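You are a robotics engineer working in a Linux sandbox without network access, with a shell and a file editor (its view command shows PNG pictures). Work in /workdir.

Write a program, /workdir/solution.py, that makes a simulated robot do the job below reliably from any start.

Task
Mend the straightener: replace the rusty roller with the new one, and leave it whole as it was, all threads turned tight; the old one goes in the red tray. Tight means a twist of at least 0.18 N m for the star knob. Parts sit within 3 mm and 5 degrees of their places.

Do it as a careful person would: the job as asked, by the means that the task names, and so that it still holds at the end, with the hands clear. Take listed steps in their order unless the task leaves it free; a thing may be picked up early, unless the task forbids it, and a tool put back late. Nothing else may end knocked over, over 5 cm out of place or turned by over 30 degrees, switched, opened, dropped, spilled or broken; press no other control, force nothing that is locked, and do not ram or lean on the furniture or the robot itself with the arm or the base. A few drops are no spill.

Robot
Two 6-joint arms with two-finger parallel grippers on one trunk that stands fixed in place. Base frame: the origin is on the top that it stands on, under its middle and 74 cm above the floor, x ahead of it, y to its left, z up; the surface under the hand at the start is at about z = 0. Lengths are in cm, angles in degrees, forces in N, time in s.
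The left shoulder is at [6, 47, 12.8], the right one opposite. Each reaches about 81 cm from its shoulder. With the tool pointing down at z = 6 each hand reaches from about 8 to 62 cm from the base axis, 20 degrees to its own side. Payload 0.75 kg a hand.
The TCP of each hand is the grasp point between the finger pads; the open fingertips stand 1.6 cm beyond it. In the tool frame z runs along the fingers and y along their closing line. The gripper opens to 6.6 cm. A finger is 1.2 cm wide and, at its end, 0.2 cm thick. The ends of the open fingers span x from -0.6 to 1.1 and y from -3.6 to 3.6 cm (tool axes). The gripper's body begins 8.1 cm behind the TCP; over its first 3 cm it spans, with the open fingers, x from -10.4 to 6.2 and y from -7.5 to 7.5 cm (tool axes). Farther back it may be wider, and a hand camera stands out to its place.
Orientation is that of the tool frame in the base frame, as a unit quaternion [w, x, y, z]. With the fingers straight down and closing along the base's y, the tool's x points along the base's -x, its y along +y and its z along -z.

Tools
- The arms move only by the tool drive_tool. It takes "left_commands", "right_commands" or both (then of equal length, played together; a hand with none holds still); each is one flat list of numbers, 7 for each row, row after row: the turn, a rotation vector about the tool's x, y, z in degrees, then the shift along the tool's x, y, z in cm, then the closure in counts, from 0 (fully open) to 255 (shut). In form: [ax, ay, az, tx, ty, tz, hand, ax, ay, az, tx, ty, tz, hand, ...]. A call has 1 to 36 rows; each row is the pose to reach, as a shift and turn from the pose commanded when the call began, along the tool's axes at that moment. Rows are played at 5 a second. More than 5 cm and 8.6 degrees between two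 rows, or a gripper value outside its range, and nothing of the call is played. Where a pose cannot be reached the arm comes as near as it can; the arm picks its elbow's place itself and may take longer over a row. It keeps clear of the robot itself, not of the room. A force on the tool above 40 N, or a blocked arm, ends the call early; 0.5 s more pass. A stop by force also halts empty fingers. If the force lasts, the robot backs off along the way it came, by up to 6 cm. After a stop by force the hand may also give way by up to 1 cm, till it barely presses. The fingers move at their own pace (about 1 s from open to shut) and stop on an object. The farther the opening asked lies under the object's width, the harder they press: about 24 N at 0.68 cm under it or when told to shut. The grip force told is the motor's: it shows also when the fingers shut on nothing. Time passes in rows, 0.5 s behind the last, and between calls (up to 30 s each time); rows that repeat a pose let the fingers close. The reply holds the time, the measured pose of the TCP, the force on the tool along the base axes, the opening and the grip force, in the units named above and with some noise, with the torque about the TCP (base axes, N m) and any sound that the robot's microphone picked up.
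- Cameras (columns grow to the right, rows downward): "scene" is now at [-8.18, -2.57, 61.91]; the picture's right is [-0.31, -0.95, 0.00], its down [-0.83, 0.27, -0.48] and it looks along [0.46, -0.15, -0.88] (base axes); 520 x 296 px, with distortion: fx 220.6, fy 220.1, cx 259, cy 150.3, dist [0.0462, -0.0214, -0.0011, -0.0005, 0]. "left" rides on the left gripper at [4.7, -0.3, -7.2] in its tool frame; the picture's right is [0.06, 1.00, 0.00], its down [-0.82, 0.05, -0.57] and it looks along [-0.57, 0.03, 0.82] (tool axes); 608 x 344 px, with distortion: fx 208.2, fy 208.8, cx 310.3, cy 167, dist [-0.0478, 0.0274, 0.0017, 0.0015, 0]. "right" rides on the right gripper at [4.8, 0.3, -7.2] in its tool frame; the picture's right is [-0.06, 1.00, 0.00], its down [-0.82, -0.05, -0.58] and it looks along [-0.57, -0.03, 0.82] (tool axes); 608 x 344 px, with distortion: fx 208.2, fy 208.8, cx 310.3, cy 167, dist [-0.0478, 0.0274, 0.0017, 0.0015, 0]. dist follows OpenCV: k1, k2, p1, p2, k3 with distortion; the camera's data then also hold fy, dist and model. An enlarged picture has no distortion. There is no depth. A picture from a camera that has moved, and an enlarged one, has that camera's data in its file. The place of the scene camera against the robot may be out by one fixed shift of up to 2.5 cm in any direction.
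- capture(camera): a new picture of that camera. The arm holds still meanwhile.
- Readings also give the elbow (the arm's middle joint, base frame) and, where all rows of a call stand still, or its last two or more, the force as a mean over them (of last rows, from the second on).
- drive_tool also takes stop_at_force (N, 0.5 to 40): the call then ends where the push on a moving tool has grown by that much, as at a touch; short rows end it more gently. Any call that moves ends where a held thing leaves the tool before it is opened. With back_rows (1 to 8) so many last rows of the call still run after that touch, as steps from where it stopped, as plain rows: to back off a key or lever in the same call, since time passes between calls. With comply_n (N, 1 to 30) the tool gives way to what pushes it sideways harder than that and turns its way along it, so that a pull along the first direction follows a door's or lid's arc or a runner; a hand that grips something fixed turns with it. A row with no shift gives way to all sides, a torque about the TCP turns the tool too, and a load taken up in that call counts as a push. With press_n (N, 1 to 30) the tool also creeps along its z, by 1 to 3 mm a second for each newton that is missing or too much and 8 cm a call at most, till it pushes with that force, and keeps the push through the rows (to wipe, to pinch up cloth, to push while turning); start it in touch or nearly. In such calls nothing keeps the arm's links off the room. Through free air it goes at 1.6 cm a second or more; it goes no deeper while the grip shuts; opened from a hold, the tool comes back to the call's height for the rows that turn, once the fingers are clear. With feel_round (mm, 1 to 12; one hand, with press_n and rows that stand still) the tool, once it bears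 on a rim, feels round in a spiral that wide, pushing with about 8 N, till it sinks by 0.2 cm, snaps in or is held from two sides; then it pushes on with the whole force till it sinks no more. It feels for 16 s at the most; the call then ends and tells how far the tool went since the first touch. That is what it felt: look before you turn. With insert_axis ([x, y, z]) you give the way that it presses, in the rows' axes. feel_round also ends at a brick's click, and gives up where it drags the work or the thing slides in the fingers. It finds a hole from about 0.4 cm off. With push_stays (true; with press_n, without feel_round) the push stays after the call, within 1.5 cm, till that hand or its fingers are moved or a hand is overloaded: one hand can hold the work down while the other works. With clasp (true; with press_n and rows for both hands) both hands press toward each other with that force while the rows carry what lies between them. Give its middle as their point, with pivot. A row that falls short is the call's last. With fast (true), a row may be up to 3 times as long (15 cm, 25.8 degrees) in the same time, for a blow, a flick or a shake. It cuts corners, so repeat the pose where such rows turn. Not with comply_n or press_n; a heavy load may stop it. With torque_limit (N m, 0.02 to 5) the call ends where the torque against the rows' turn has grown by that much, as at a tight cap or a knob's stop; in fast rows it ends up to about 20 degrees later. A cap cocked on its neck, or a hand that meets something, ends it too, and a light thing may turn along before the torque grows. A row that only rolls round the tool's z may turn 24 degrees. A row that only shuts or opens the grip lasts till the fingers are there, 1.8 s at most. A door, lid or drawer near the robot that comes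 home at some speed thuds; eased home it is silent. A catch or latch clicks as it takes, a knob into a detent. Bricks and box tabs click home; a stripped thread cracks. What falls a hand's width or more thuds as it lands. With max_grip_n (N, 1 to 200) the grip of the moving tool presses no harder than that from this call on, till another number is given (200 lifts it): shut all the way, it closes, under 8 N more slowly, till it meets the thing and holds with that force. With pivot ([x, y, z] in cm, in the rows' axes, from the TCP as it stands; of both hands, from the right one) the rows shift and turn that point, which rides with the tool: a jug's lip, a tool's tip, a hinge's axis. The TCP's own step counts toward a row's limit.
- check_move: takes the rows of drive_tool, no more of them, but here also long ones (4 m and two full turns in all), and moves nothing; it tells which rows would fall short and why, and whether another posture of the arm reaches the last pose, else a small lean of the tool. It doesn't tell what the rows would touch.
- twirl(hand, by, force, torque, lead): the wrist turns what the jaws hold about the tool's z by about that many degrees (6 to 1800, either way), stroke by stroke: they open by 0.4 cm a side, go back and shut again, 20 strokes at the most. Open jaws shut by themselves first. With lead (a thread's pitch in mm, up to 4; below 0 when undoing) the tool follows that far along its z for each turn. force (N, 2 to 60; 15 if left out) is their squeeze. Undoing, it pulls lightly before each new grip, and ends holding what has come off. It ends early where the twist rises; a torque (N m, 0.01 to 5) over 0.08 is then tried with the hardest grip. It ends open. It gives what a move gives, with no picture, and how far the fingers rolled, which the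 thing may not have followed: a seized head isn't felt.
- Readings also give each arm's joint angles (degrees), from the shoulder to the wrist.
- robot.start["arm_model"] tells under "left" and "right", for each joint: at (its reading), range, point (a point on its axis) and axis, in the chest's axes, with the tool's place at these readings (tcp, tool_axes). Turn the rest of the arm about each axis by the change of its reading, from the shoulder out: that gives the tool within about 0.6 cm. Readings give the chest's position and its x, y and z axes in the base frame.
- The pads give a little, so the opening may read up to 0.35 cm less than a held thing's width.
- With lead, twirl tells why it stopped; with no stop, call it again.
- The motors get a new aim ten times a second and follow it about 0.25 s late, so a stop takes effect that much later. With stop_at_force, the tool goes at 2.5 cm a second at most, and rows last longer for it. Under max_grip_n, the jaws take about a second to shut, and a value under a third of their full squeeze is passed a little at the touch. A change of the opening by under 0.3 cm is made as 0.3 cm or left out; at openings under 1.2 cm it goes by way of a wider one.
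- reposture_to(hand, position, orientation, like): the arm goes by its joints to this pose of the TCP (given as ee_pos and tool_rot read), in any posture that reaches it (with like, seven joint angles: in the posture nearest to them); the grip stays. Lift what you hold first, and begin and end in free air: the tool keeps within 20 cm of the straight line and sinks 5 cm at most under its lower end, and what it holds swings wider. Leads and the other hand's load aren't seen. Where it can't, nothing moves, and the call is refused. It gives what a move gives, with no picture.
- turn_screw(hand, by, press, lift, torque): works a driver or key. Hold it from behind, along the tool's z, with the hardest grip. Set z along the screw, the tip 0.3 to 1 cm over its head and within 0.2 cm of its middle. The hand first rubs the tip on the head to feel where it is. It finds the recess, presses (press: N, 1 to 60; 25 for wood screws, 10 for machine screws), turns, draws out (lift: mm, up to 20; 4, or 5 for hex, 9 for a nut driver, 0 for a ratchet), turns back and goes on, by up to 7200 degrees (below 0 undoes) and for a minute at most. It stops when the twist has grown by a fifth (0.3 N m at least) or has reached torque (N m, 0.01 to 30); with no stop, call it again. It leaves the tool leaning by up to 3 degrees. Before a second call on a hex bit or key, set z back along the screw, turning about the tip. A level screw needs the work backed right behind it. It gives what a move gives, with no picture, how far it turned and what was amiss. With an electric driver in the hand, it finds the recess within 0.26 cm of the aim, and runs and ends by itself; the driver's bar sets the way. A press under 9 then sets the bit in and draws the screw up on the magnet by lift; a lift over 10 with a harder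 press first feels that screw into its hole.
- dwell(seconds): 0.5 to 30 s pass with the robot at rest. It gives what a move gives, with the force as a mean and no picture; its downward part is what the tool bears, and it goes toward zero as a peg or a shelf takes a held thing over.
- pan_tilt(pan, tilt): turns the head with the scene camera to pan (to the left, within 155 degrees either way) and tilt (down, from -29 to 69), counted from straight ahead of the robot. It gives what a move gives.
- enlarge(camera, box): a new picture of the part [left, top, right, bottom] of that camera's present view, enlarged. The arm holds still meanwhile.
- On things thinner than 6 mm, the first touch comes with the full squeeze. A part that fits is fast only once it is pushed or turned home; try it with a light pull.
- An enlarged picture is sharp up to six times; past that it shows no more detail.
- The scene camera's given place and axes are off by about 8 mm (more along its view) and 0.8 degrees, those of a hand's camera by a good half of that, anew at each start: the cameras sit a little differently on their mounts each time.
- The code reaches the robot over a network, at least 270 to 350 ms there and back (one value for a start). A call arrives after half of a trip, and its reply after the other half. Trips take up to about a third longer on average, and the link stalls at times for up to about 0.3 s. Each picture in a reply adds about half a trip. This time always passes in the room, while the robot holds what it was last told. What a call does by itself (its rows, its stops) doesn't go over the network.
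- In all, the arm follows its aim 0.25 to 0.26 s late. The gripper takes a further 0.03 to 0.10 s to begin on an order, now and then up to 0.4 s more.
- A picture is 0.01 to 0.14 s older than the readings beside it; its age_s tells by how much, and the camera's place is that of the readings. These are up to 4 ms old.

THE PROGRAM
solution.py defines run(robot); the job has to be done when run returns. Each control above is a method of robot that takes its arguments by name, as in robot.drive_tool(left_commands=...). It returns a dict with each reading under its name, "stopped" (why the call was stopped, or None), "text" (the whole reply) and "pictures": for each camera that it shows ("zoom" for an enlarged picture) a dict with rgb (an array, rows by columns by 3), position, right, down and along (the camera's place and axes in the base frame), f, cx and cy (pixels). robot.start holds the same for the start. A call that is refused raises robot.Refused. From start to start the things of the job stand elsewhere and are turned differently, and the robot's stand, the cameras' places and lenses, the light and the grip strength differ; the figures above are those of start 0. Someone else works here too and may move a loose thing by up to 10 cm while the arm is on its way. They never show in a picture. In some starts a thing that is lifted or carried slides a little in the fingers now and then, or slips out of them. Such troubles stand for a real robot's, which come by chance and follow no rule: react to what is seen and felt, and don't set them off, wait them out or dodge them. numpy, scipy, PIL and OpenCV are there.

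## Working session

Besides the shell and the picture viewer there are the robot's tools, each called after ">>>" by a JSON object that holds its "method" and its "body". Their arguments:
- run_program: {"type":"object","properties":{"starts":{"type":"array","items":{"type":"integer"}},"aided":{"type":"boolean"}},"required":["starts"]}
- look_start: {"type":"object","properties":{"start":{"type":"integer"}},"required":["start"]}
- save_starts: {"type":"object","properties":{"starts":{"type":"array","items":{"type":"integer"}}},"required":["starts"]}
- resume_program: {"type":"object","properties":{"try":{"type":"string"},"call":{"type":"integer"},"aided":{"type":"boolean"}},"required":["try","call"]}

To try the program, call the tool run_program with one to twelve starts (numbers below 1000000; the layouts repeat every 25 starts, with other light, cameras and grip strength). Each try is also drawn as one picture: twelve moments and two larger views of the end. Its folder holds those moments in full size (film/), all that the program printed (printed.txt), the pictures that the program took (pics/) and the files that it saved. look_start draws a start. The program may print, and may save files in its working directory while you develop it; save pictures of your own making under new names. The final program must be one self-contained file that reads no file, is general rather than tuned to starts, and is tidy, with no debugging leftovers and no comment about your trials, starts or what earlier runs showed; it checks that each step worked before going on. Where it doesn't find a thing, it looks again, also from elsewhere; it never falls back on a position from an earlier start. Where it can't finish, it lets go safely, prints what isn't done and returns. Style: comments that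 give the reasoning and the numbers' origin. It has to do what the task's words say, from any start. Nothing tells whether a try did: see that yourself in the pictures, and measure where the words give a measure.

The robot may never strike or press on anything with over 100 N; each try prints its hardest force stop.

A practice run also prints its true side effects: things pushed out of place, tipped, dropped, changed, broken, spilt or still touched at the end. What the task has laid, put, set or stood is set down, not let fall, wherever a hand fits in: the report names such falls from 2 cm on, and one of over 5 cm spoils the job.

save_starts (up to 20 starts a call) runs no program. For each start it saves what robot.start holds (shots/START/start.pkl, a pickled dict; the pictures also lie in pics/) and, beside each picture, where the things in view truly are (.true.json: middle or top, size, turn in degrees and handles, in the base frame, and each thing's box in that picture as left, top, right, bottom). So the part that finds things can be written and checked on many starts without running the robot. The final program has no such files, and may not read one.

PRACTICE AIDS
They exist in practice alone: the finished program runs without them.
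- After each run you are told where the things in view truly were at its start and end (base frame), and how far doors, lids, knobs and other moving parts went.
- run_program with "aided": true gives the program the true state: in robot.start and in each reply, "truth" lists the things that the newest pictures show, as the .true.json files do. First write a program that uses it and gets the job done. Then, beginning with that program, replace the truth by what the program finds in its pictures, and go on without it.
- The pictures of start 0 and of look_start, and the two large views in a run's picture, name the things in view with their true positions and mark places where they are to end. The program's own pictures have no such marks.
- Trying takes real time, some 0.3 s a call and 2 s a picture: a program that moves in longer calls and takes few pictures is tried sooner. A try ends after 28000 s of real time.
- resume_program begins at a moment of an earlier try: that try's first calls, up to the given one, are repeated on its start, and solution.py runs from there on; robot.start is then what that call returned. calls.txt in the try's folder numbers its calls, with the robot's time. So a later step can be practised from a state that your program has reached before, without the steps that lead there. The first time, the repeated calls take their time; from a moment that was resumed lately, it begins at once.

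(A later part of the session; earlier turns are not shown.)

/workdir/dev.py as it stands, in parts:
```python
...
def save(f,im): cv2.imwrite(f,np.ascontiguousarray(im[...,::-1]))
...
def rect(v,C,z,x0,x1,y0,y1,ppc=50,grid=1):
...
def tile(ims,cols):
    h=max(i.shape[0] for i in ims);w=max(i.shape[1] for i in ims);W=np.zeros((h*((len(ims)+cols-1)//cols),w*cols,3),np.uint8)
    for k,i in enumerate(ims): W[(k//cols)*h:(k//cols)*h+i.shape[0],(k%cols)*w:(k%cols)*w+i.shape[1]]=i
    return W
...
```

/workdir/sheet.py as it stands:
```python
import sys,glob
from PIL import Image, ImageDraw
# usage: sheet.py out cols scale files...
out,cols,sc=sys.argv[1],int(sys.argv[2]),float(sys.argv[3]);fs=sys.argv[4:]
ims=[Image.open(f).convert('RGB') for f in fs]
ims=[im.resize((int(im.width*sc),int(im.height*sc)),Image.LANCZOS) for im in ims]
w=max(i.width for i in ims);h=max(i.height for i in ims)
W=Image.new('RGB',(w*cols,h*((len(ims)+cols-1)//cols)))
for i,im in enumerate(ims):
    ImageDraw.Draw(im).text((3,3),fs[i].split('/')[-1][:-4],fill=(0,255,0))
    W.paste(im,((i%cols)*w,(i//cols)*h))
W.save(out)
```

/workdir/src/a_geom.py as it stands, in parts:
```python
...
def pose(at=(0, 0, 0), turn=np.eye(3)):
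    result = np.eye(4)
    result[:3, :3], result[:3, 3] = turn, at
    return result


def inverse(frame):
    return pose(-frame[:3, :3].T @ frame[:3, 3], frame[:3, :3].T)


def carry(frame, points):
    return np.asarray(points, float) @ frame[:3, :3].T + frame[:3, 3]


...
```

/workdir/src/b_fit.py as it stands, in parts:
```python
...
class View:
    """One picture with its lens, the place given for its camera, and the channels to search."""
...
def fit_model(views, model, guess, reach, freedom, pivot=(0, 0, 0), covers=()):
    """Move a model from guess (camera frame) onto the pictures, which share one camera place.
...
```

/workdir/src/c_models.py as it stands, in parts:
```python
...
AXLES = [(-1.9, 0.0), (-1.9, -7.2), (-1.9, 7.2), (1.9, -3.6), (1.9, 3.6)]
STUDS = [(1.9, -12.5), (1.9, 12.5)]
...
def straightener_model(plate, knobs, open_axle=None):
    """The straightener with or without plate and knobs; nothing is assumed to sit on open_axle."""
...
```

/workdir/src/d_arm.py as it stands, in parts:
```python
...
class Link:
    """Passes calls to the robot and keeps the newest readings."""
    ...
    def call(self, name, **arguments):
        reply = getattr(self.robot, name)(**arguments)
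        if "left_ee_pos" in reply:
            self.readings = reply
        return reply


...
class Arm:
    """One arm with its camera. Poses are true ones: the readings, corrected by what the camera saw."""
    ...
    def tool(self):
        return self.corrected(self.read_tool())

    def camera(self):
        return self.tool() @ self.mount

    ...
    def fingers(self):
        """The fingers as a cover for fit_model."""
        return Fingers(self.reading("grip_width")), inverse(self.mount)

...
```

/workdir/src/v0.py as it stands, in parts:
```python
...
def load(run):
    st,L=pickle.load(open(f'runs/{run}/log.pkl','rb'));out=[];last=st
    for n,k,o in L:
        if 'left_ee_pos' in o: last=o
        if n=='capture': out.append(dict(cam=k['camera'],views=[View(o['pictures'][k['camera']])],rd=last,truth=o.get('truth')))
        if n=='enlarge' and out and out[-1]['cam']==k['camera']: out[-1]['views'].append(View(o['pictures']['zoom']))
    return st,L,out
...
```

```bash
cd /workdir; cat e.py; cat runs/010_start1/printed.txt; ls runs/010_start1 runs/010_start1/pics
```

```text
def run(robot):
    try: main(robot)
    finally: _dump(robot)
def main(robot):
    link=Link(robot);arms={h:Arm(link,h) for h in('right','left')}
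    t=[x for x in robot.start['truth'] if x['name']=='bridge plate'][0]['centre'];M=pose((14,t[1],0))
    def fix(a,model,reach=6,extra=()):
        v=a.look();f=fit_model([v],model,inverse(a.camera())@M,reach,[3,3,3,1,1,1] if reach>3 else [.5,.5,.5,.2,.2,.2],carry(inverse(M),a.tool()[:3,3]),[a.fingers(),*extra])
        a.learn(M@inverse(f.frame));print('fix',a.side,f.count,round(f.share,2),a.error_turn,a.error_shift,f.doubt);return v
    def zoom(a,P,r): return a.look_at(carry(inverse(a.camera()),P),r)
    def state(a,g,tag): print(tag,link.readings['time'],a.miss(g,(0,0,0)),a.reading('grip_width'),a.reading('contact_force'),a.reading('wrist_torque'),link.readings['stopped'],extra(link.readings))
    def park(a,P,hd,h,name,op):
        P=np.array(P,float);a.move(pointing_down((*P[:2],a.tool()[2,3]),hd),pointing_down(P+(0,0,h+1),hd));g=pointing_down(P+(0,0,h),hd)
        a.move(shifted(g,(0,0,-.5)),stride=.7);state(a,g,'down');a.grip(op);a.move(shifted(g,(0,0,3)));zoom(a,P+(0,0,1),2.8);print(tru(_LOG[-1][2],name))
        a.move(shifted(g,(0,0,11)))
    for h,si,hd,P in(('right',0,90,(24,-37,0)),('left',1,-90,(3,16,0))):
        a=arms[h];print(h,a.calibrate(),(inverse(a.given_mount)@a.mount)[:3,3])
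        model=straightener_model(True,(si==0,True))
        K=carry(M,(*STUDS[si],KNOB_SEAT));T=a.tool();out=a.outward(K)
        a.move(pointing_down((18,T[1,3]*.8,max(T[2,3],24)),hd/2),pointing_down(K+(0,0,7),hd))
        fix(a,model,10);a.grip(4.8)
        g=pointing_down(K+(0,0,2.2),hd);a.move(g,stride=1.5);fix(a,model,2);a.settle(g);a.roll(out-150-hd)
        for k in range(9):
            g=pointing_down(K+(0,0,2.2+.1*k),out-150);a.settle(g,yaw=5,across=.08)
            a.grip(0);state(a,g,'grip');a.roll(300,.1);g=pointing_down(K+(0,0,2.3+.1*k),out+150);state(a,g,'rolled')
            T=a.tool();a.move(shifted(T,(0,0,.9)));state(a,g,'pull')
            if a.tool()[2,3]-T[2,3]>.5: break
            a.play([a.chain.solve(a.corrected(T,-1),a.angles())]) if 0 else link.call('drive_tool',**{h+'_commands':[0,0,0,0,0,1.3,255]});a.wound*=0;state(a,g,'back')
            a.grip(4.6);a.roll(-300)
        a.move(pointing_down(K+(0,0,6),out+150),pointing_down(K+(0,0,6),hd),stride=1.5);print(a.reading('grip_width'))
        a.look();a.look_at(carry(inverse(a.mount),(0,0,1.5)),3.5);print(tru(_LOG[-1][2],'star knob'))
        park(a,P,hd,2.2,'star knob',5)
        if h=='left': a.move(pointing_down((14,30,20),-60))
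    a=arms['right'];model=straightener_model(True,(False,False));H=carry(M,(0,0,7.9))
    a.move(pointing_down((16,-22,13),90));fix(a,model);zoom(a,carry(M,(*STUDS[0],6.5)),2)
    a.grip(3.2);a.move(pointing_down(H+(0,0,4),90));fix(a,model);g=pointing_down(H,90);a.move(g,stride=1.5);a.settle(g,yaw=.4);a.grip(0);state(a,g,'plate');a.look()
    a.move(shifted(g,(0,0,3.5)),stride=.7);state(a,g,'lift');a.look();print(tru(_LOG[-1][2],'bridge plate'))
    a.move(shifted(g,(0,0,5)));park(a,(-2,-25,0) if 0 else (23.2,t[1]-8,0),90,2.4,'bridge plate',3)
    model=straightener_model(False,(False,False),AXLES[0]);A=carry(M,(*AXLES[0],0))
    for hd in (180,135,90):
        a.move(pointing_down(A+(0,0,10),hd));fix(a,model);zoom(a,A+(0,0,4.5),3)
    g=pointing_down(A+(0,0,6.15),90);a.grip(3.2);a.move(g,stride=1.5);a.settle(g);a.grip(0);state(a,g,'collar');a.move(shifted(g,(0,0,3)),stride=.7);state(a,g,'lift');a.look();a.look_at(carry(inverse(a.mount),(0,0,1.5)),2)
    a.move(shifted(g,(0,0,5)));park(a,(2,-13,0),90,1.75,'brass collar',3.2)
    a.grip(5.4);a.move(pointing_down(A+(0,0,10),90));fix(a,model);zoom(a,A+(0,0,4.5),3)
    g=pointing_down(A+(0,0,4.25),90);a.move(g,stride=1.5);a.settle(g);a.grip(0);state(a,g,'roller');a.move(shifted(g,(0,0,4.7)),stride=.7);state(a,g,'lift');a.look();a.look_at(carry(inverse(a.mount),(0,0,1)),3)
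    a.move(shifted(g,(0,0,7)));park(a,(8,-31,0),90,1.85,'rusty roller',5.4)
    a.move(pointing_down(A+(0,0,9),90));fix(a,model);zoom(a,A+(0,0,4.5),3)
    a.move(pointing_down((16,-20,9),135));fix(a,model);zoom(a,carry(M,(*STUDS[0],5.5)),3)
right True [ 0.1   0.19 -0.25]
fix right 598 0.77 [-0.72  1.53  1.7 ] [-0.1  -0.63  0.09] [0.11 0.14 0.05 0.03 0.02 0.03]
fix right 486 0.74 [-0.73  1.47  2.  ] [-0.14 -0.53  0.1 ] [0.08 0.13 0.05 0.02 0.01 0.02]
grip 17.9 [0.34 0.08 0.38 0.   0.08 0.11] 3.36 [-0.9, -1.6, 0.3] [0.03, -0.2, 0.08] None []
rolled 21.5 [ 0.52 -0.43  1.54  0.16 -0.02  0.12] 3.36 [-1.7, -0.6, 3.1] [-0.04, -0.03, -0.13] None []
pull 22.8 [ 0.71 -0.61  0.82  0.21  0.04 -0.09] 3.33 [0.2, 9.1, -23.3] [0.27, 0.01, 0.02] None []
back 23.8 [ 0.38 -0.37  0.82  0.2   0.05 -0.08] 3.33 [-3.4, 0.3, 8.3] [-0.35, 0.12, 0.05] None []
grip 31.0 [ 0.29 -0.33  0.79  0.02  0.04  0.11] 3.33 [0.4, 0.7, 0.7] [0.04, -0.08, -0.09] None []
rolled 34.6 [ 0.48 -0.33  1.18  0.11 -0.04  0.12] 3.29 [0.1, 0.3, 3.9] [0.22, 0.01, -0.15] None []
pull 35.9 [ 0.85 -0.32  0.82  0.17 -0.01 -0.05] 3.33 [2.1, 7.3, -23.4] [0.25, -0.08, -0.01] None []
back 36.9 [ 0.48 -0.33  0.82  0.16  0.   -0.04] 3.29 [-0.6, -0.8, 8.2] [-0.42, 0.03, 0.0] None []
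grip 46.0 [-0.08  0.29  0.06  0.03 -0.08  0.  ] 3.29 [-1.9, -4.6, -0.2] [0.2, -0.15, 0.01] None []
rolled 49.6 [ 0.   -0.02  1.17  0.05 -0.1   0.01] 3.29 [-0.1, -3.0, 0.0] [0.15, 0.16, -0.11] None []
pull 50.8 [ 0.41 -0.12  0.7   0.09 -0.05 -0.14] 3.33 [1.1, 8.4, -23.4] [0.23, -0.14, -0.15] None []
back 51.8 [ 0.15 -0.09  0.7   0.08 -0.04 -0.14] 3.29 [-2.0, -2.6, 7.4] [-0.47, 0.04, -0.14] None []
grip 60.1 [-0.07  0.13  0.78 -0.01  0.04  0.06] 3.29 [-0.1, 2.4, -0.4] [-0.04, 0.05, 0.09] None []
rolled 63.7 [-0.1  -0.04  1.79  0.12 -0.04  0.1 ] 3.29 [-0.8, 1.8, -0.2] [0.34, 0.18, -0.15] None []
pull 64.9 [ 0.23 -0.29  1.29  0.18  0.   -0.12] 3.33 [0.1, 7.7, -24.6] [0.28, -0.02, 0.0] None []
back 65.9 [ 0.23 -0.29  1.29  0.17  0.01 -0.11] 3.29 [-3.0, -2.3, 7.0] [-0.34, 0.22, -0.01] None []
grip 77.2 [ 0.11 -0.03 -0.19  0.01  0.12  0.07] 3.33 [1.9, 2.2, 4.5] [-0.1, 0.17, -0.08] None []
rolled 80.8 [ 0.15 -0.09  0.45  0.18  0.    0.09] 3.29 [-0.1, 2.8, 3.5] [0.19, 0.16, -0.15] None []
pull 82.1 [ 0.45 -0.24 -0.27  0.17  0.03 -0.15] 3.33 [1.7, 6.6, -26.4] [0.26, -0.13, -0.07] None []
back 83.1 [ 0.34 -0.28 -0.27  0.16  0.03 -0.14] 3.29 [-1.9, -3.8, 8.1] [-0.46, 0.08, -0.05] None []
grip 92.7 [-0.26 -0.45  0.79  0.02 -0.01  0.  ] 3.29 [-2.6, -2.5, 0.0] [0.13, 0.05, 0.0] None []
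rolled 96.3 [-0.06 -0.52  1.9   0.06 -0.03  0.  ] 3.29 [-2.7, -3.8, 0.5] [-0.03, 0.05, -0.13] None []
pull 97.5 [ 0.39 -0.72  1.44  0.14 -0.01 -0.24] 3.33 [1.8, 5.6, -25.2] [0.25, -0.04, -0.03] None []
back 98.5 [ 0.2  -0.55  1.29  0.13 -0.   -0.22] 3.29 [-1.9, -2.7, 9.0] [-0.47, 0.09, 0.01] None []
grip 113.7 [ 0.19 -0.1   0.14  0.01  0.03  0.14] 3.33 [-1.6, -2.3, 2.9] [0.05, -0.02, 0.0] None []
rolled 117.3 [ 0.08 -0.23  1.07  0.15 -0.06  0.17] 3.29 [-1.0, 0.2, 2.1] [0.07, 0.02, -0.14] None []
pull 118.6 [ 0.19 -0.2   0.34  0.13 -0.02 -0.88] 3.29 [0.3, 0.6, -3.5] [0.11, -0.01, -0.08] None []
3.29
[([15.9, 2.5, 7.1], -90.0, 0), ([16.1, -22.9, 11.1], 73.0, 0)]
down 130.2 [-0.25  0.23  0.02 -0.08 -0.06  0.18] 3.33 [-3.5, -2.2, 22.3] [-0.19, 0.24, 0.03] None []
[([15.9, 2.5, 7.1], -90.0, 0), ([24.1, -36.8, 1.1], 75.0, 0)]
left True [-0.59  0.04 -0.89]
fix left 630 0.82 [ 3.24 -0.48 -5.38] [ 0.74 -0.03 -0.13] [0.09 0.14 0.05 0.03 0.02 0.03]
fix left 497 0.74 [ 3.27 -0.76 -5.68] [ 0.61 -0.08 -0.21] [0.08 0.12 0.04 0.02 0.02 0.02]
grip 163.9 [ 0.08 -0.18  0.59  0.04  0.07 -0.13] 3.33 [-2.5, 5.5, 0.2] [-0.07, 0.0, -0.02] None []
rolled 167.6 [ 0.15  0.05  1.   -0.02  0.07 -0.09] 3.33 [-1.6, 1.2, -0.2] [-0.13, -0.24, -0.09] None []
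pull 168.8 [-0.33 -0.01  0.09 -0.03 -0.02 -0.28] 3.33 [-2.5, 4.3, -22.0] [-0.25, -0.01, 0.04] None []
back 169.8 [-0.33 -0.02  0.09 -0.03 -0.01 -0.28] 3.33 [-0.2, -1.9, -0.1] [0.35, 0.12, -0.03] None []
grip 178.1 [ 0.18 -0.24  0.59  0.08  0.01  0.08] 3.29 [-0.2, 2.3, -0.2] [-0.03, 0.22, -0.02] None []
rolled 181.8 [ 0.15  0.05  1.   -0.01 -0.01  0.09] 3.29 [0.1, 1.4, 0.3] [-0.02, -0.24, -0.09] None []
pull 183.2 [-0.19 -0.05  0.41 -0.04 -0.05 -0.07] 3.29 [2.3, -0.9, -19.5] [-0.16, 0.04, -0.06] None []
back 184.2 [-0.09  0.02  0.42 -0.04 -0.04 -0.06] 3.29 [2.7, -4.8, 2.1] [0.35, 0.22, -0.07] None []
grip 195.5 [-0.1  -0.08 -0.14  0.05  0.04 -0.04] 3.29 [-3.1, 9.0, -0.6] [-0.26, -0.02, -0.02] None []
rolled 199.1 [-0.12 -0.14  0.25 -0.02  0.05 -0.02] 3.29 [-2.7, 5.2, 2.9] [-0.01, -0.12, -0.14] None []
pull 200.3 [-0.25 -0.11 -0.64 -0.02  0.04 -0.04] 3.29 [0.4, -4.0, -17.1] [-0.24, -0.01, -0.08] None []
back 201.3 [-0.09 -0.14 -0.64 -0.02  0.04 -0.03] 3.29 [0.4, -5.8, 2.6] [0.28, 0.14, -0.11] None []
grip 209.7 [ 0.4   0.17  0.24  0.04  0.06 -0.08] 3.29 [-0.6, 3.8, 0.1] [-0.08, 0.08, 0.11] None []
rolled 213.3 [ 0.27  0.27  1.32 -0.01  0.04 -0.05] 3.29 [-0.9, 7.2, -3.9] [-0.05, -0.19, -0.15] None []
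pull 214.5 [ 0.04  0.24  0.58 -0.01 -0.01 -0.18] 3.33 [0.7, -0.2, -21.4] [-0.24, -0.04, 0.0] None []
back 215.6 [ 0.04  0.24  0.58 -0.01  0.   -0.18] 3.29 [2.5, -6.8, 2.2] [0.35, 0.15, -0.11] None []
grip 225.2 [ 0.46  0.28 -0.27  0.01  0.1  -0.09] 3.29 [-2.2, 7.2, 0.6] [-0.02, 0.05, 0.08] None []
rolled 228.9 [ 0.29  0.27  0.68  0.01  0.09 -0.08] 3.29 [-1.5, 6.6, 1.8] [0.03, -0.07, -0.11] None []
pull 230.1 [-0.03  0.17 -0.23  0.    0.05 -0.19] 3.29 [0.0, -0.6, -16.4] [-0.1, 0.09, -0.05] None []
back 231.1 [ 0.22  0.21 -0.31  0.    0.05 -0.18] 3.29 [2.1, -4.2, 3.7] [0.32, 0.28, -0.13] None []
grip 238.4 [ 0.01 -0.13 -0.29  0.17 -0.05 -0.11] 3.33 [0.5, -3.3, 5.0] [0.2, -0.05, 0.08] None []
rolled 242.0 [-0.2  -0.05  0.66 -0.06 -0.09 -0.07] 3.33 [0.6, -4.0, 5.7] [-0.04, -0.23, -0.13] None []
pull 243.2 [-0.17 -0.05 -0.23 -0.04 -0.1  -0.09] 3.33 [-0.8, 0.8, -20.8] [-0.32, 0.01, -0.02] None []
back 244.2 [-0.17 -0.05 -0.23 -0.04 -0.09 -0.08] 3.33 [0.2, -0.9, 1.3] [0.25, 0.14, -0.05] None []
grip 251.7 [ 0.11 -0.18 -0.28  0.12 -0.02 -0.11] 3.33 [0.1, -1.1, 2.9] [0.01, 0.26, -0.02] None []
rolled 255.3 [-0.19 -0.05  0.82  0.01 -0.04 -0.1 ] 3.29 [2.0, -0.6, 1.2] [0.02, -0.07, -0.04] None []
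pull 256.5 [-0.01 -0.08 -0.15  0.04 -0.07 -0.89] 3.29 [0.6, -0.2, -3.5] [-0.08, -0.04, -0.06] None []
3.29
[([15.7, 2.7, 11.2], 46.0, 0), ([24.1, -36.8, 1.1], 75.0, 0)]
down 270.0 [ 0.72  0.08  0.35 -0.1   0.24 -0.05] 3.29 [2.1, 2.6, 19.6] [0.29, -0.17, -0.04] None []
[([3.2, 16.0, 1.1], 43.0, 0), ([24.1, -36.8, 1.1], 75.0, 0)]
fix right 605 0.79 [-0.58  1.3   1.87] [-0.09 -0.61  0.11] [0.09 0.14 0.04 0.02 0.02 0.02]
fix right 378 0.82 [-0.36  1.4   1.76] [-0.14 -0.62  0.14] [0.14 0.13 0.06 0.02 0.02 0.02]
plate 292.1 [-0.67  0.07 -0.14  0.01 -0.13 -0.15] 1.36 [0.8, 4.4, -1.1] [-0.17, -0.01, -0.09] None []
lift 294.6 [ 1.2   0.02  0.03  0.12  0.28 -3.04] 1.36 [0.0, -0.5, -5.6] [0.12, -0.06, 0.1] None []
[([13.9, -10.5, 9.7], -90.0, 6)]
down 301.0 [-0.47  0.19  0.19 -0.   -0.17 -0.29] 1.36 [-2.7, -4.4, 21.6] [-0.33, 0.31, -0.22] None []
[([23.1, -17.7, 1.3], -91.0, 0)]
fix right 269 0.82 [-0.71  1.16  1.89] [-0.31 -0.52  0.19] [0.06 0.16 0.05 0.02 0.01 0.01]
fix right 202 0.87 [-0.62  1.25  1.49] [-0.26 -0.49  0.21] [0.25 0.17 0.07 0.02 0.03 0.02]
fix right 185 0.81 [-0.43  1.3   1.99] [-0.21 -0.6   0.18] [0.15 0.2  0.08 0.03 0.02 0.03]
collar 330.6 [-0.11  0.07  0.27 -0.03 -0.03 -0.06] 1.99 [0.6, -3.6, 0.8] [0.0, -0.01, -0.03] None []
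lift 332.6 [ 0.22 -0.09 -0.21  0.04  0.08 -2.95] 1.99 [-0.9, -1.1, -4.0] [0.07, 0.0, -0.13] None []
down 339.0 [-0.72  0.1  -0.06 -0.02 -0.21 -0.04] 1.99 [2.1, -1.4, 16.8] [-0.21, -0.05, -0.06] None []
[([12.1, -2.8, 4.9], -90.0, 0), ([2.0, -13.0, 0.5], -89.0, 0), ([15.9, -13.6, 4.9], -90.0, 0)]
fix right 245 0.81 [-0.53  1.12  1.82] [-0.23 -0.59  0.17] [0.15 0.18 0.08 0.02 0.02 0.03]
roller 353.3 [ 0.22 -0.13  0.13 -0.1   0.07  0.11] 3.95 [0.3, 3.1, 0.9] [-0.12, -0.01, -0.02] None []
lift 355.7 [ 0.38 -0.12  0.13  0.06  0.03 -4.4 ] 3.95 [0.4, 1.3, -6.4] [0.13, -0.01, 0.09] None []
down 362.9 [-0.78  0.25 -0.37 -0.02 -0.15  0.04] 3.95 [1.2, -3.6, 17.4] [-0.21, 0.02, -0.07] None []
[([8.0, -30.8, 1.0], -90.0, 0)]
fix right 241 0.81 [-0.38  1.18  1.88] [-0.17 -0.56  0.17] [0.13 0.17 0.07 0.02 0.01 0.02]
fix right 185 0.77 [-0.84  1.45  1.99] [-0.2  -0.54  0.07] [0.16 0.23 0.1  0.03 0.03 0.02]
runs/010_start1:
calls.txt
film
film.png
log.pkl
pics
printed.txt
solution.py

runs/010_start1/pics:
000_left.json
000_left.png
000_right.json
000_right.png
000_scene.json
000_scene.png
001_right.json
001_right.png
002_zoom.json
002_zoom.png
005_right.json
005_right.png
008_right.json
008_right.png
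095_right.json
095_right.png
096_zoom.json
096_zoom.png
102_zoom.json
102_zoom.png
104_left.json
104_left.png
105_zoom.json
105_zoom.png
108_left.json
108_left.png
111_left.json
111_left.png
192_left.json
192_left.png
193_zoom.json
193_zoom.png
198_zoom.json
198_zoom.png
203_right.json
203_right.png
204_zoom.json
204_zoom.png
207_right.json
207_right.png
214_right.json
214_right.png
217_right.json
217_right.png
223_zoom.json
223_zoom.png
227_right.json
227_right.png
228_zoom.json
228_zoom.png
230_right.json
230_right.png
231_zoom.json
231_zoom.png
233_right.json
233_right.png
234_zoom.json
234_zoom.png
247_right.json
247_right.png
248_zoom.json
248_zoom.png
254_zoom.json
254_zoom.png
259_right.json
259_right.png
260_zoom.json
260_zoom.png
265_right.json
265_right.png
266_zoom.json
266_zoom.png
273_zoom.json
273_zoom.png
276_right.json
276_right.png
277_zoom.json
277_zoom.png
279_right.json
279_right.png
280_zoom.json
280_zoom.png
```

```bash
cd /workdir; grep -c pull runs/010_start4/printed.txt; grep -E "pull|fix|True|down" runs/010_start4/printed.txt | cut -c1-150; cd runs/010_start1/pics; python3 /workdir/sheet.py /workdir/tmp/a.png 3 1 095_right.png 096_zoom.png 102_zoom.png 192_left.png 193_zoom.png 198_zoom.png 203_right.png 204_zoom.png 207_right.png 214_right.png 217_right.png 223_zoom.png;  python3 /workdir/sheet.py /workdir/tmp/b.png 3 1 227_right.png 228_zoom.png 231_zoom.png 234_zoom.png 247_right.png 248_zoom.png 254_zoom.png 260_zoom.png 265_right.png 266_zoom.png 273_zoom.png 277_zoom.png 279_right.png 280_zoom.png 276_right.png
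```

```text
14
right True [-0.11 -0.37 -0.52]
fix right 570 0.74 [-2.57 -2.37  4.18] [0.93 0.4  0.14] [0.11 0.15 0.05 0.03 0.02 0.03]
fix right 442 0.66 [-2.55 -2.26  4.53] [0.87 0.45 0.06] [0.08 0.13 0.05 0.02 0.02 0.02]
pull 22.7 [ 0.21  0.05  0.57  0.15 -0.06 -0.26] 3.32 [3.1, 7.0, -25.7] [0.26, -0.06, 0.02] None []
pull 41.9 [ 0.25 -0.67  0.42  0.13 -0.09 -0.21] 3.31 [0.6, 8.0, -25.0] [0.18, -0.02, 0.03] None []
pull 61.6 [ 0.2  -0.57  0.9   0.14 -0.11 -0.18] 3.3 [1.0, 8.7, -24.9] [0.11, -0.11, -0.05] None []
pull 77.3 [ 0.41 -0.48  0.68  0.2  -0.06 -0.2 ] 3.31 [1.3, 9.5, -29.1] [0.19, -0.01, -0.01] None []
pull 92.7 [ 0.32 -0.27  1.05  0.15 -0.08 -0.12] 3.3 [3.3, 10.3, -24.9] [0.21, 0.06, 0.04] None []
pull 106.1 [ 0.59 -0.66  1.05  0.28  0.01 -0.17] 3.33 [-2.5, 7.7, -26.6] [0.14, -0.12, 0.0] None []
pull 121.1 [ 0.09  0.13  0.68  0.01  0.12 -1.03] 3.3 [0.5, -0.5, -5.1] [0.08, 0.0, 0.08] None []
down 133.3 [-0.26  0.1   0.24 -0.12 -0.03  0.13] 3.31 [-4.3, -1.4, 22.5] [-0.09, 0.14, 0.07] None []
left True [ 0.25 -0.24  0.23]
fix left 640 0.81 [0.45 0.74 0.58] [-0.11  0.27 -0.1 ] [0.09 0.13 0.05 0.02 0.02 0.02]
fix left 491 0.79 [0.48 0.78 0.58] [-0.21  0.28 -0.1 ] [0.07 0.13 0.05 0.02 0.01 0.02]
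pull 166.2 [ 0.    0.08  0.67 -0.03 -0.04  0.03] 3.31 [0.3, 0.3, -19.5] [-0.26, -0.03, 0.0] None []
pull 179.4 [ 0.21  0.38  0.6   0.04  0.1  -0.08] 3.3 [-0.2, 1.7, -19.9] [-0.27, -0.1, -0.09] None []
pull 196.4 [-0.57  0.09  0.76 -0.03 -0.02  0.04] 3.3 [0.1, 4.1, -19.9] [-0.24, -0.17, -0.08] None []
pull 210.9 [ 0.21 -0.19  0.92  0.01  0.02 -0.19] 3.3 [1.1, -3.1, -15.5] [-0.27, -0.03, -0.09] None []
pull 226.9 [-0.66  0.02  0.25 -0.03 -0.03  0.03] 3.3 [1.4, 0.4, -17.2] [-0.12, -0.07, -0.04] None []
pull 245.2 [-0.11 -0.14  0.5   0.01  0.03  0.04] 3.3 [-0.6, 0.6, -19.0] [-0.3, -0.02, -0.05] None []
pull 258.6 [-0.09  0.02  0.51 -0.01  0.05 -0.88] 3.3 [-0.3, -0.5, -3.1] [-0.09, 0.01, -0.07] None []
down 272.1 [ 0.16  0.15  0.07 -0.14 -0.12 -0.06] 3.3 [0.7, 7.6, 20.4] [0.28, -0.08, -0.01] None []
fix right 553 0.73 [-2.65 -2.3   4.14] [0.88 0.34 0.1 ] [0.1  0.15 0.05 0.03 0.02 0.03]
fix right 375 0.79 [-2.18 -2.37  4.04] [1.05 0.51 0.1 ] [0.15 0.13 0.07 0.02 0.02 0.02]
down 302.4 [-0.97  0.23 -0.1  -0.08 -0.29 -0.06] 1.35 [-2.7, -2.7, 11.5] [-0.06, -0.02, -0.01] None []
fix right 301 0.79 [-2.62 -2.59  4.52] [0.99 0.6  0.16] [0.06 0.14 0.04 0.02 0.01 0.01]
fix right 229 0.83 [-2.44 -2.7   4.18] [0.98 0.58 0.13] [0.24 0.17 0.07 0.02 0.02 0.03]
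fix right 166 0.73 [-1.88 -2.69  4.21] [1.04 0.48 0.1 ] [0.18 0.23 0.09 0.03 0.02 0.03]
down 334.1 [-0.36  0.21 -0.24 -0.07 -0.19  0.17] 1.98 [2.2, 0.7, 12.8] [-0.22, -0.12, -0.02] None []
fix right 226 0.75 [-2.06 -2.84  4.34] [1.05 0.53 0.1 ] [0.17 0.2  0.08 0.03 0.02 0.03]
down 356.9 [-0.77  0.28  0.11 -0.18 -0.23  0.05] 3.94 [-0.1, -2.7, 15.7] [-0.12, -0.01, -0.07] None []
fix right 238 0.81 [-2.22 -2.73  4.32] [1.15 0.56 0.08] [0.14 0.19 0.08 0.02 0.02 0.02]
fix right 190 0.81 [-2.46 -2.53  4.68] [0.8  0.46 0.06] [0.22 0.25 0.12 0.03 0.04 0.03]
```

View /workdir/tmp/a.png

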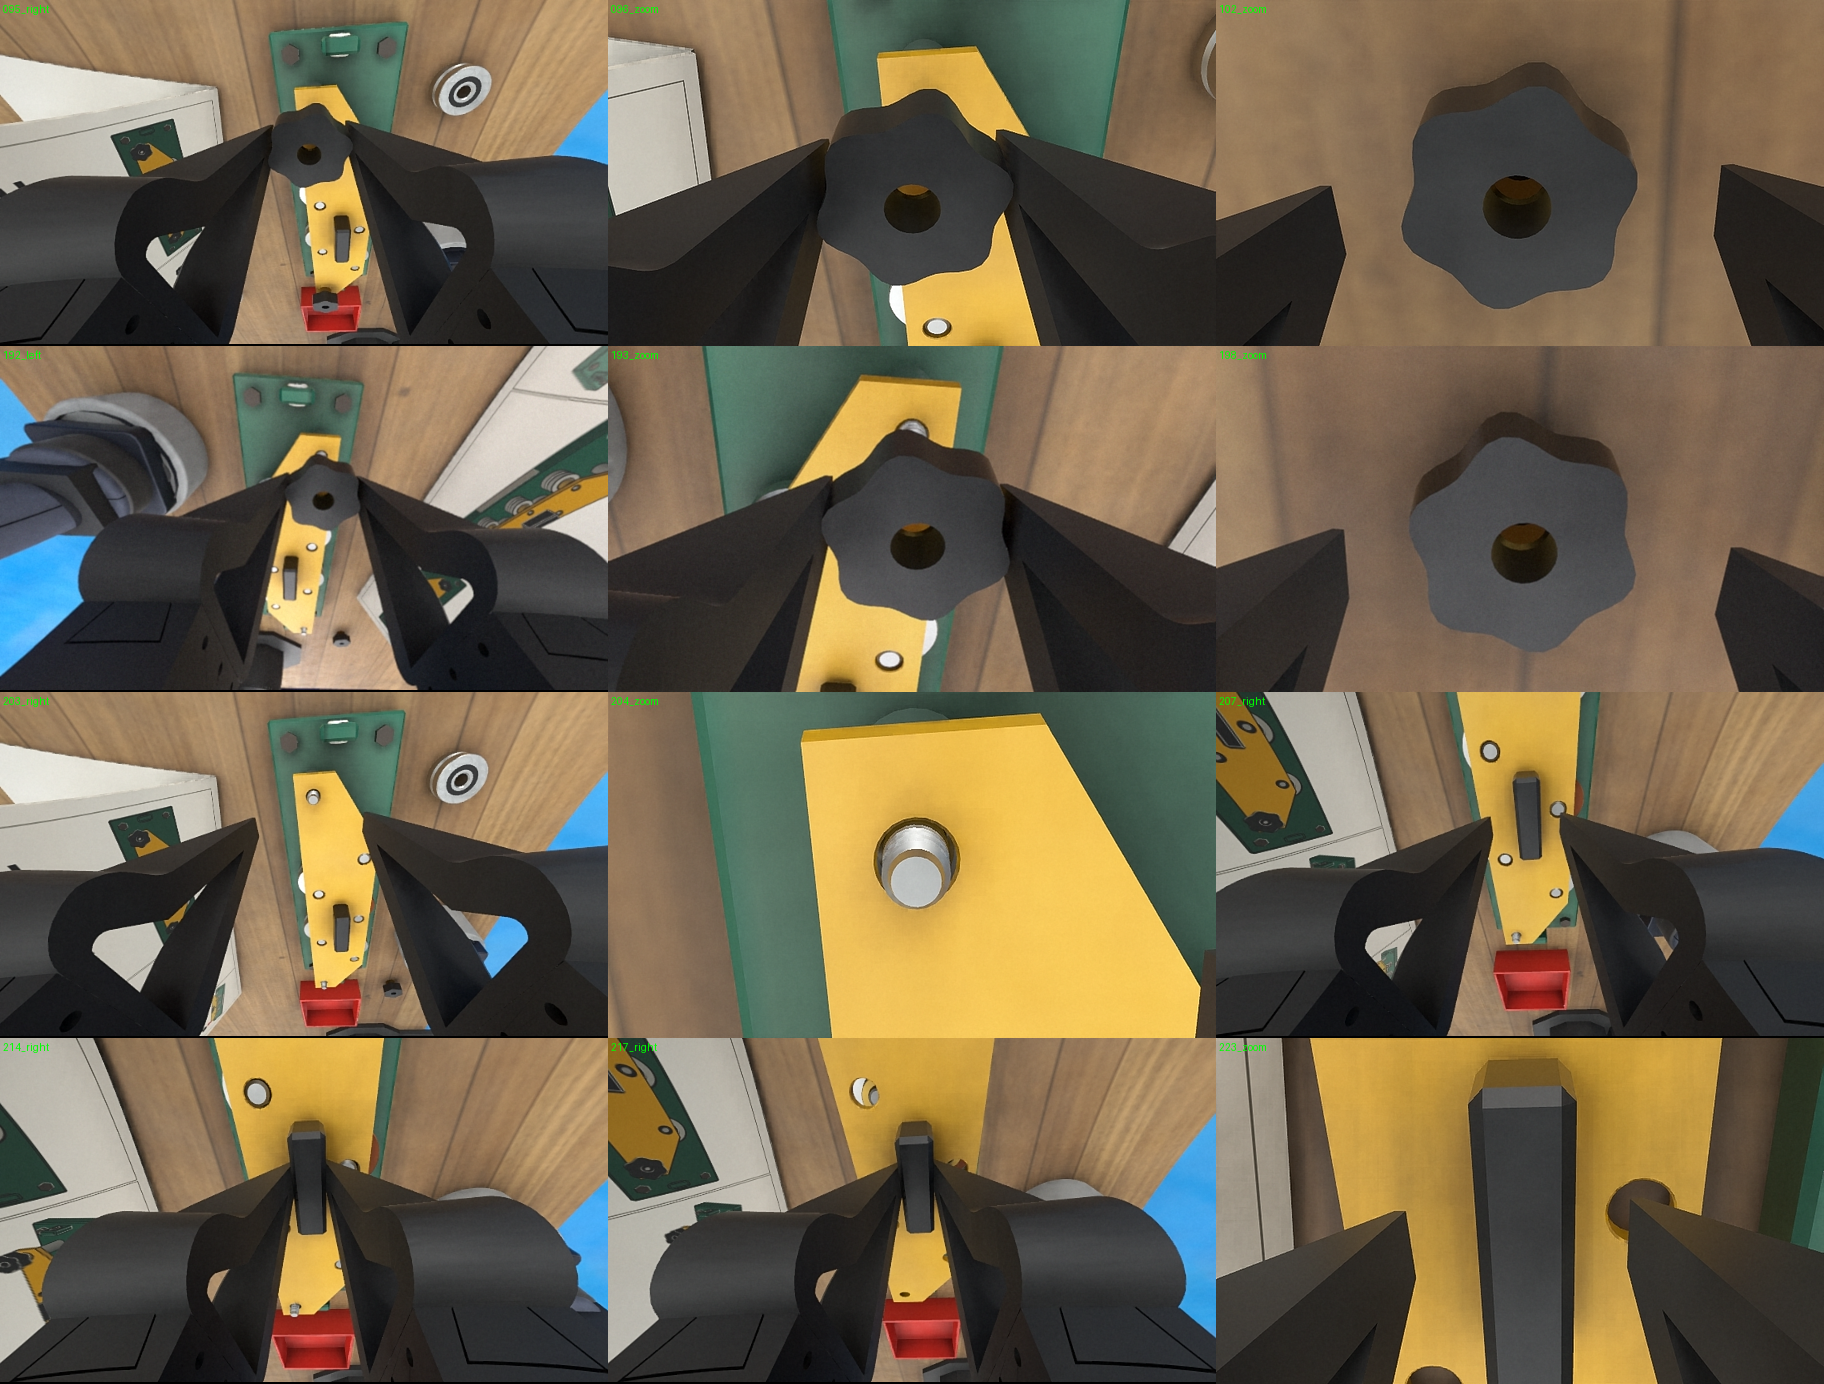

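View /workdir/tmp/b.png

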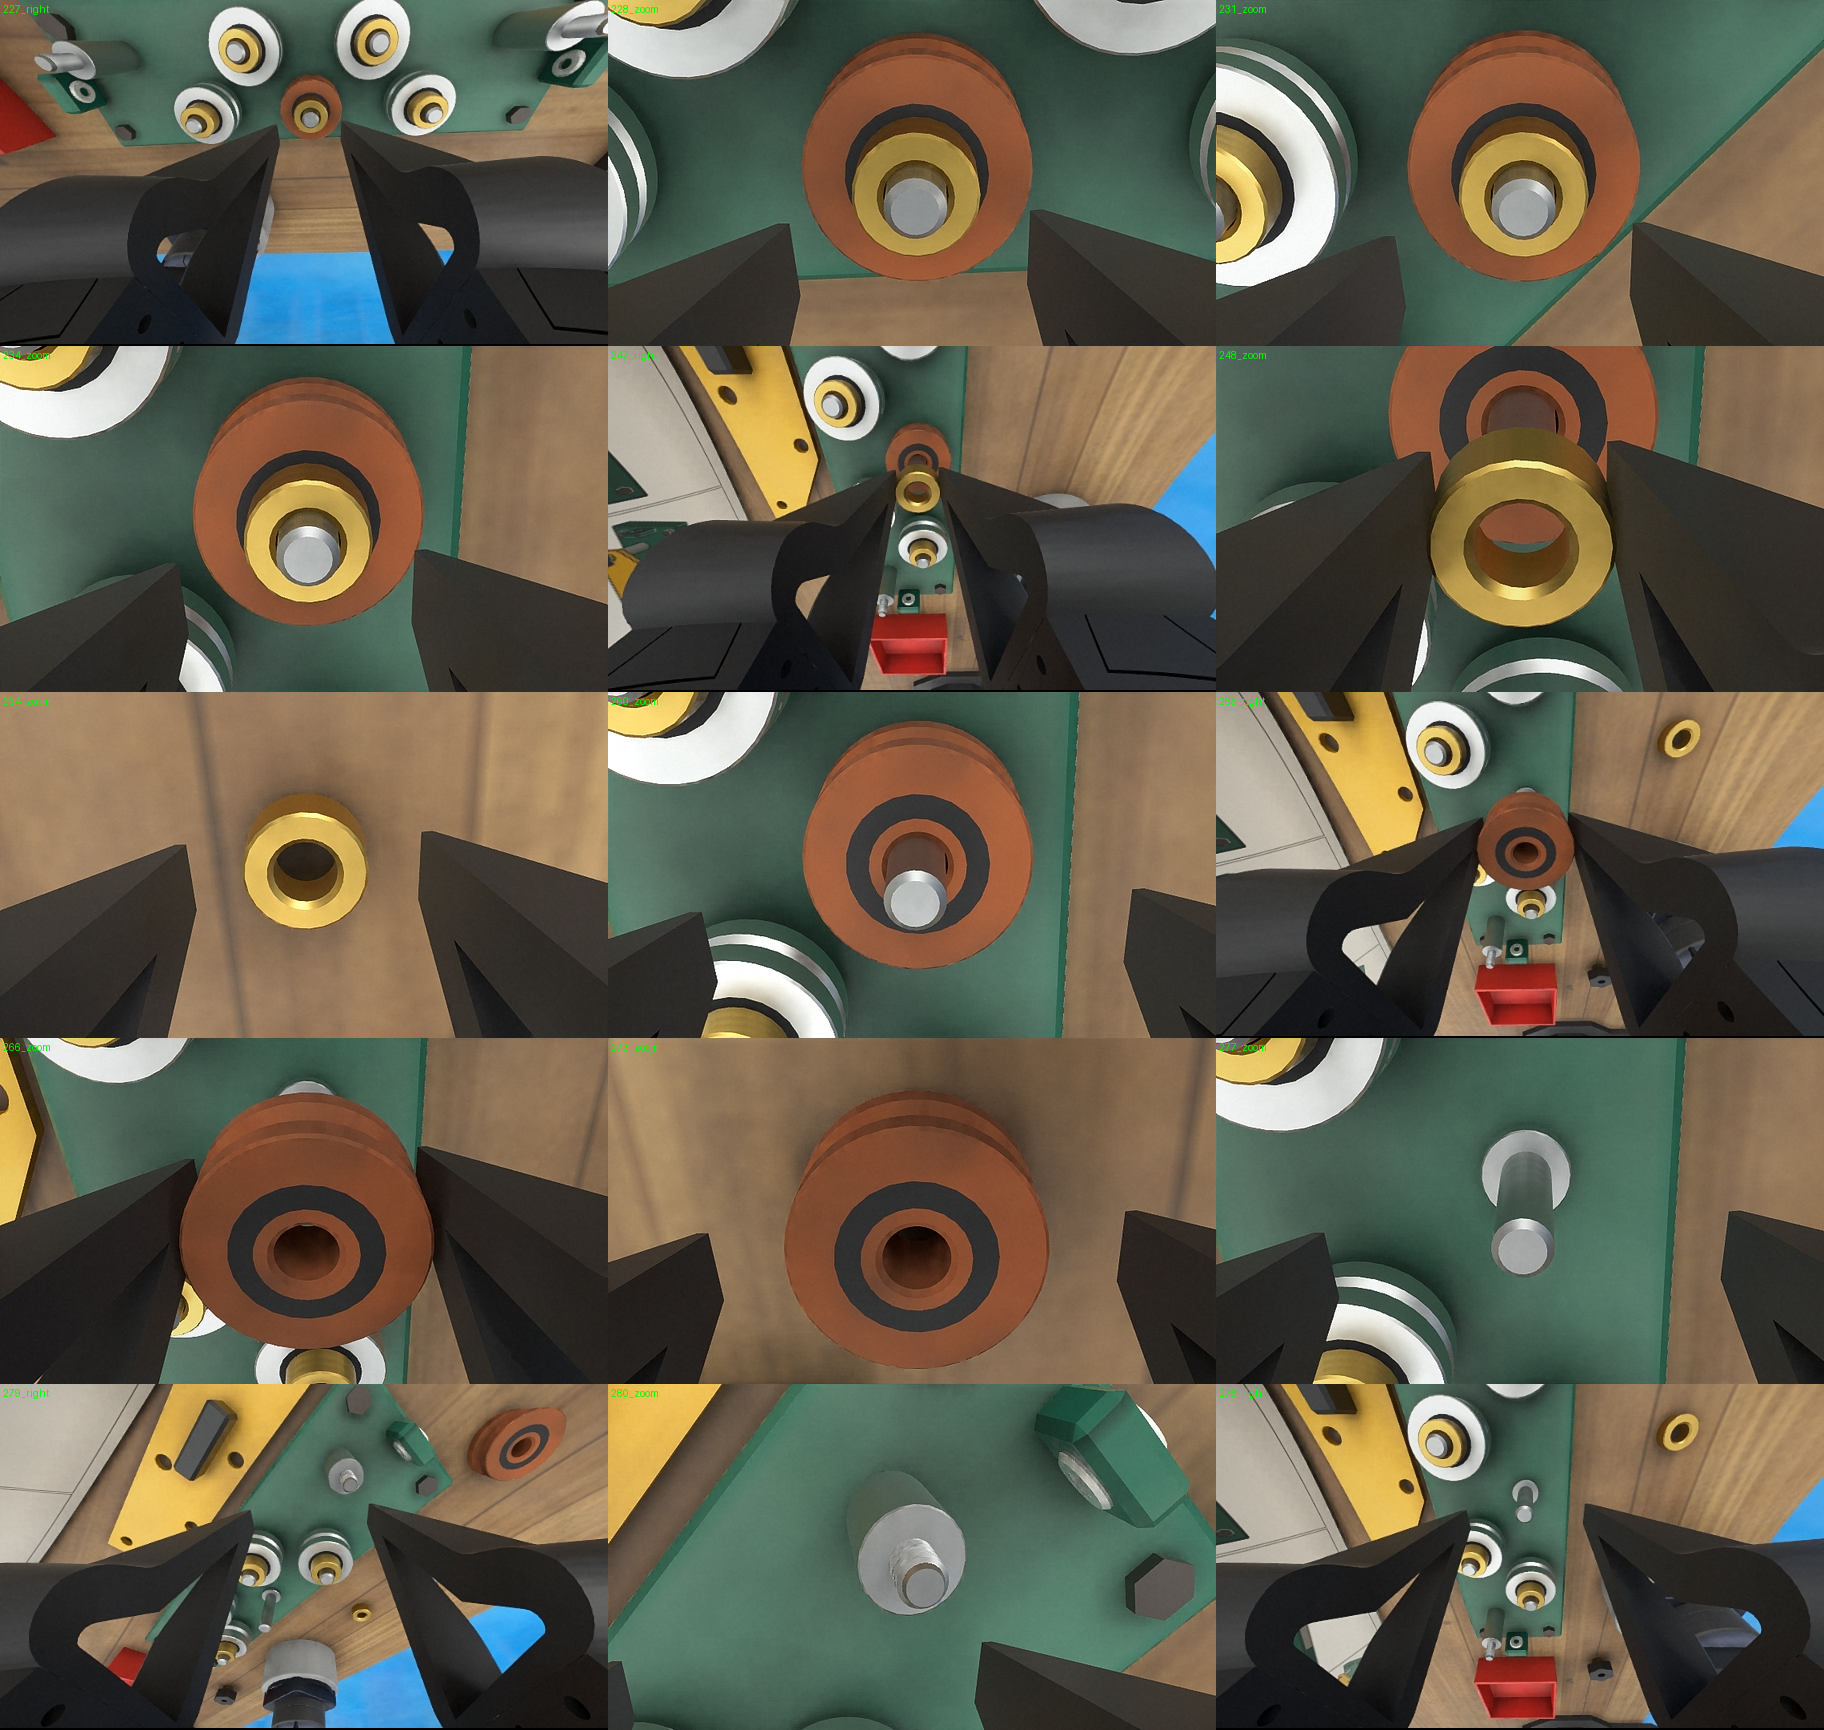

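```bash
cd /workdir; cat > tmp/replay.py <<'EOF'
# rebuild per-picture state from a log
exec(open('/workdir/dev.py').read())
def replay(run):
    start,log=pickle.load(open(f'/workdir/runs/{run}/log.pkl','rb'))
    out=[];rd=start
    for k,(n,kw,o) in enumerate(log):
        if 'left_ee_pos' in o: rd=o
        if n in('capture','enlarge'):
            h=kw['camera'];p=o['pictures']['zoom' if n=='enlarge' else h]
            out.append(dict(k=k+1,hand=h,view=View(p),rd=rd,truth=o.get('truth'),zoom=n=='enlarge'))
    return start,log,{d['k']:d for d in out}
class FakeRobot:
    def __init__(s,start): s.start=start
def arms_of(start,P):
    link=Link(FakeRobot(start));arms={}
    for h in('right','left'):
        a=Arm(link,h);vs=[d['view'] for d in P.values() if d['hand']==h][:2]
        if len(vs)==2:
            link.readings=[d for d in P.values() if d['hand']==h][0]['rd']
            m,f=a.fingers();r=fit_model([a.first_view],m,f,9,[.5]*6);fi=fit_model(vs,m,r.frame,1.5,[.5]*6);a.mount=inverse(fi.frame)
        link.readings=start;arms[h]=a
    return link,arms
EOF
cat > tmp/m1.py <<'EOF'
exec(open('/workdir/tmp/replay.py').read())
from scipy.optimize import least_squares
res={}
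for run,err in(('010_start1',([-.6,1.3,1.9],[-.2,-.55,.15])),('010_start4',([-2.3,-2.6,4.3],[1,.5,.1]))):
    start,log,P=replay(run);link,arms=arms_of(start,P);a=arms['right'];a.error_turn,a.error_shift=map(np.array,err)
    M=pose((14,-10,0));ks=sorted(P);print(ks)
    wide=[k for k in ks if not P[k]['zoom'] and P[k]['hand']=='right']
    # index relative to the end
    names=['stud','_','_','_','o180','o135','o90','_','nocol','_','bare','post']
    for nm,k in zip(names,wide[-12:]):
        if nm=='_':continue
        link.readings=P[k]['rd'];m=straightener_model(nm=='stud',(False,False),AXLES[0])
        f=fit_model([P[k]['view'],P[k+1]['view']],m,inverse(a.camera())@M,2,[1,1,1,.4,.4,.4],carry(inverse(M),a.tool()[:3,3]),[a.fingers()])
        res[run,nm]=(P[k+1]['view'],P[k]['view'],f.frame);print(nm,k,f.count,f.share,f.doubt)
pickle.dump(res,open('tmp/m1.pkl','wb'))
ims=[]
A=AXLES[0]
for nm,c,z in(('o180',A,5.4),('o90',A,5.4),('o90',A,6.05),('nocol',A,4.4),('bare',A,2.4),('bare',A,6.05),('stud',STUDS[0],7.2),('stud',STUDS[0],6.1),('post',STUDS[0],5.5),('post',STUDS[0],7.2)):
    v,w,f=res['010_start1',nm];r=2.2 if nm=='nocol' else 1.3
    ims.append(rect(v,f@pose((*c,0)),z,-r,r,-r,r,ppc=180/r,grid=.5 if r<2 else 1))
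save('tmp/a.png',tile(ims,5))
EOF
python3 tmp/m1.py
```

```text
[1, 2, 4, 7, 76, 77, 82, 84, 85, 87, 90, 160, 161, 166, 170, 171, 174, 181, 183, 189, 192, 193, 195, 196, 198, 199, 211, 212, 218, 222, 223, 228, 229, 235, 238, 239, 241, 242]
stud 170 647 0.7757793764988009 [0.08 0.12 0.04 0.02 0.01 0.02]
o180 192 265 0.7220708446866485 [0.06 0.15 0.05 0.02 0.01 0.01]
o135 195 205 0.6949152542372882 [0.24 0.16 0.07 0.02 0.02 0.02]
o90 198 195 0.724907063197026 [0.14 0.14 0.08 0.01 0.01 0.02]
nocol 222 272 0.7391304347826086 [0.14 0.16 0.07 0.02 0.01 0.02]
bare 238 265 0.7361111111111112 [0.12 0.15 0.07 0.02 0.01 0.02]
post 241 194 0.6554054054054054 [0.15 0.2  0.09 0.03 0.03 0.02]
[1, 2, 4, 7, 77, 78, 83, 85, 86, 88, 91, 160, 161, 166, 170, 171, 174, 180, 182, 188, 191, 192, 194, 195, 197, 198, 204, 205, 211, 215, 216, 221, 222, 228, 231, 232, 234, 235]
stud 170 575 0.6986634264884569 [0.08 0.12 0.04 0.02 0.01 0.02]
o180 191 288 0.676056338028169 [0.07 0.14 0.04 0.02 0.01 0.01]
o135 194 257 0.7536656891495601 [0.2  0.1  0.06 0.01 0.02 0.02]
o90 197 202 0.7240143369175627 [0.14 0.15 0.08 0.01 0.01 0.02]
nocol 215 251 0.6895604395604396 [0.15 0.17 0.08 0.02 0.02 0.02]
bare 231 254 0.703601108033241 [0.12 0.12 0.07 0.01 0.01 0.02]
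post 234 210 0.7167235494880546 [0.18 0.22 0.11 0.03 0.03 0.02]
```

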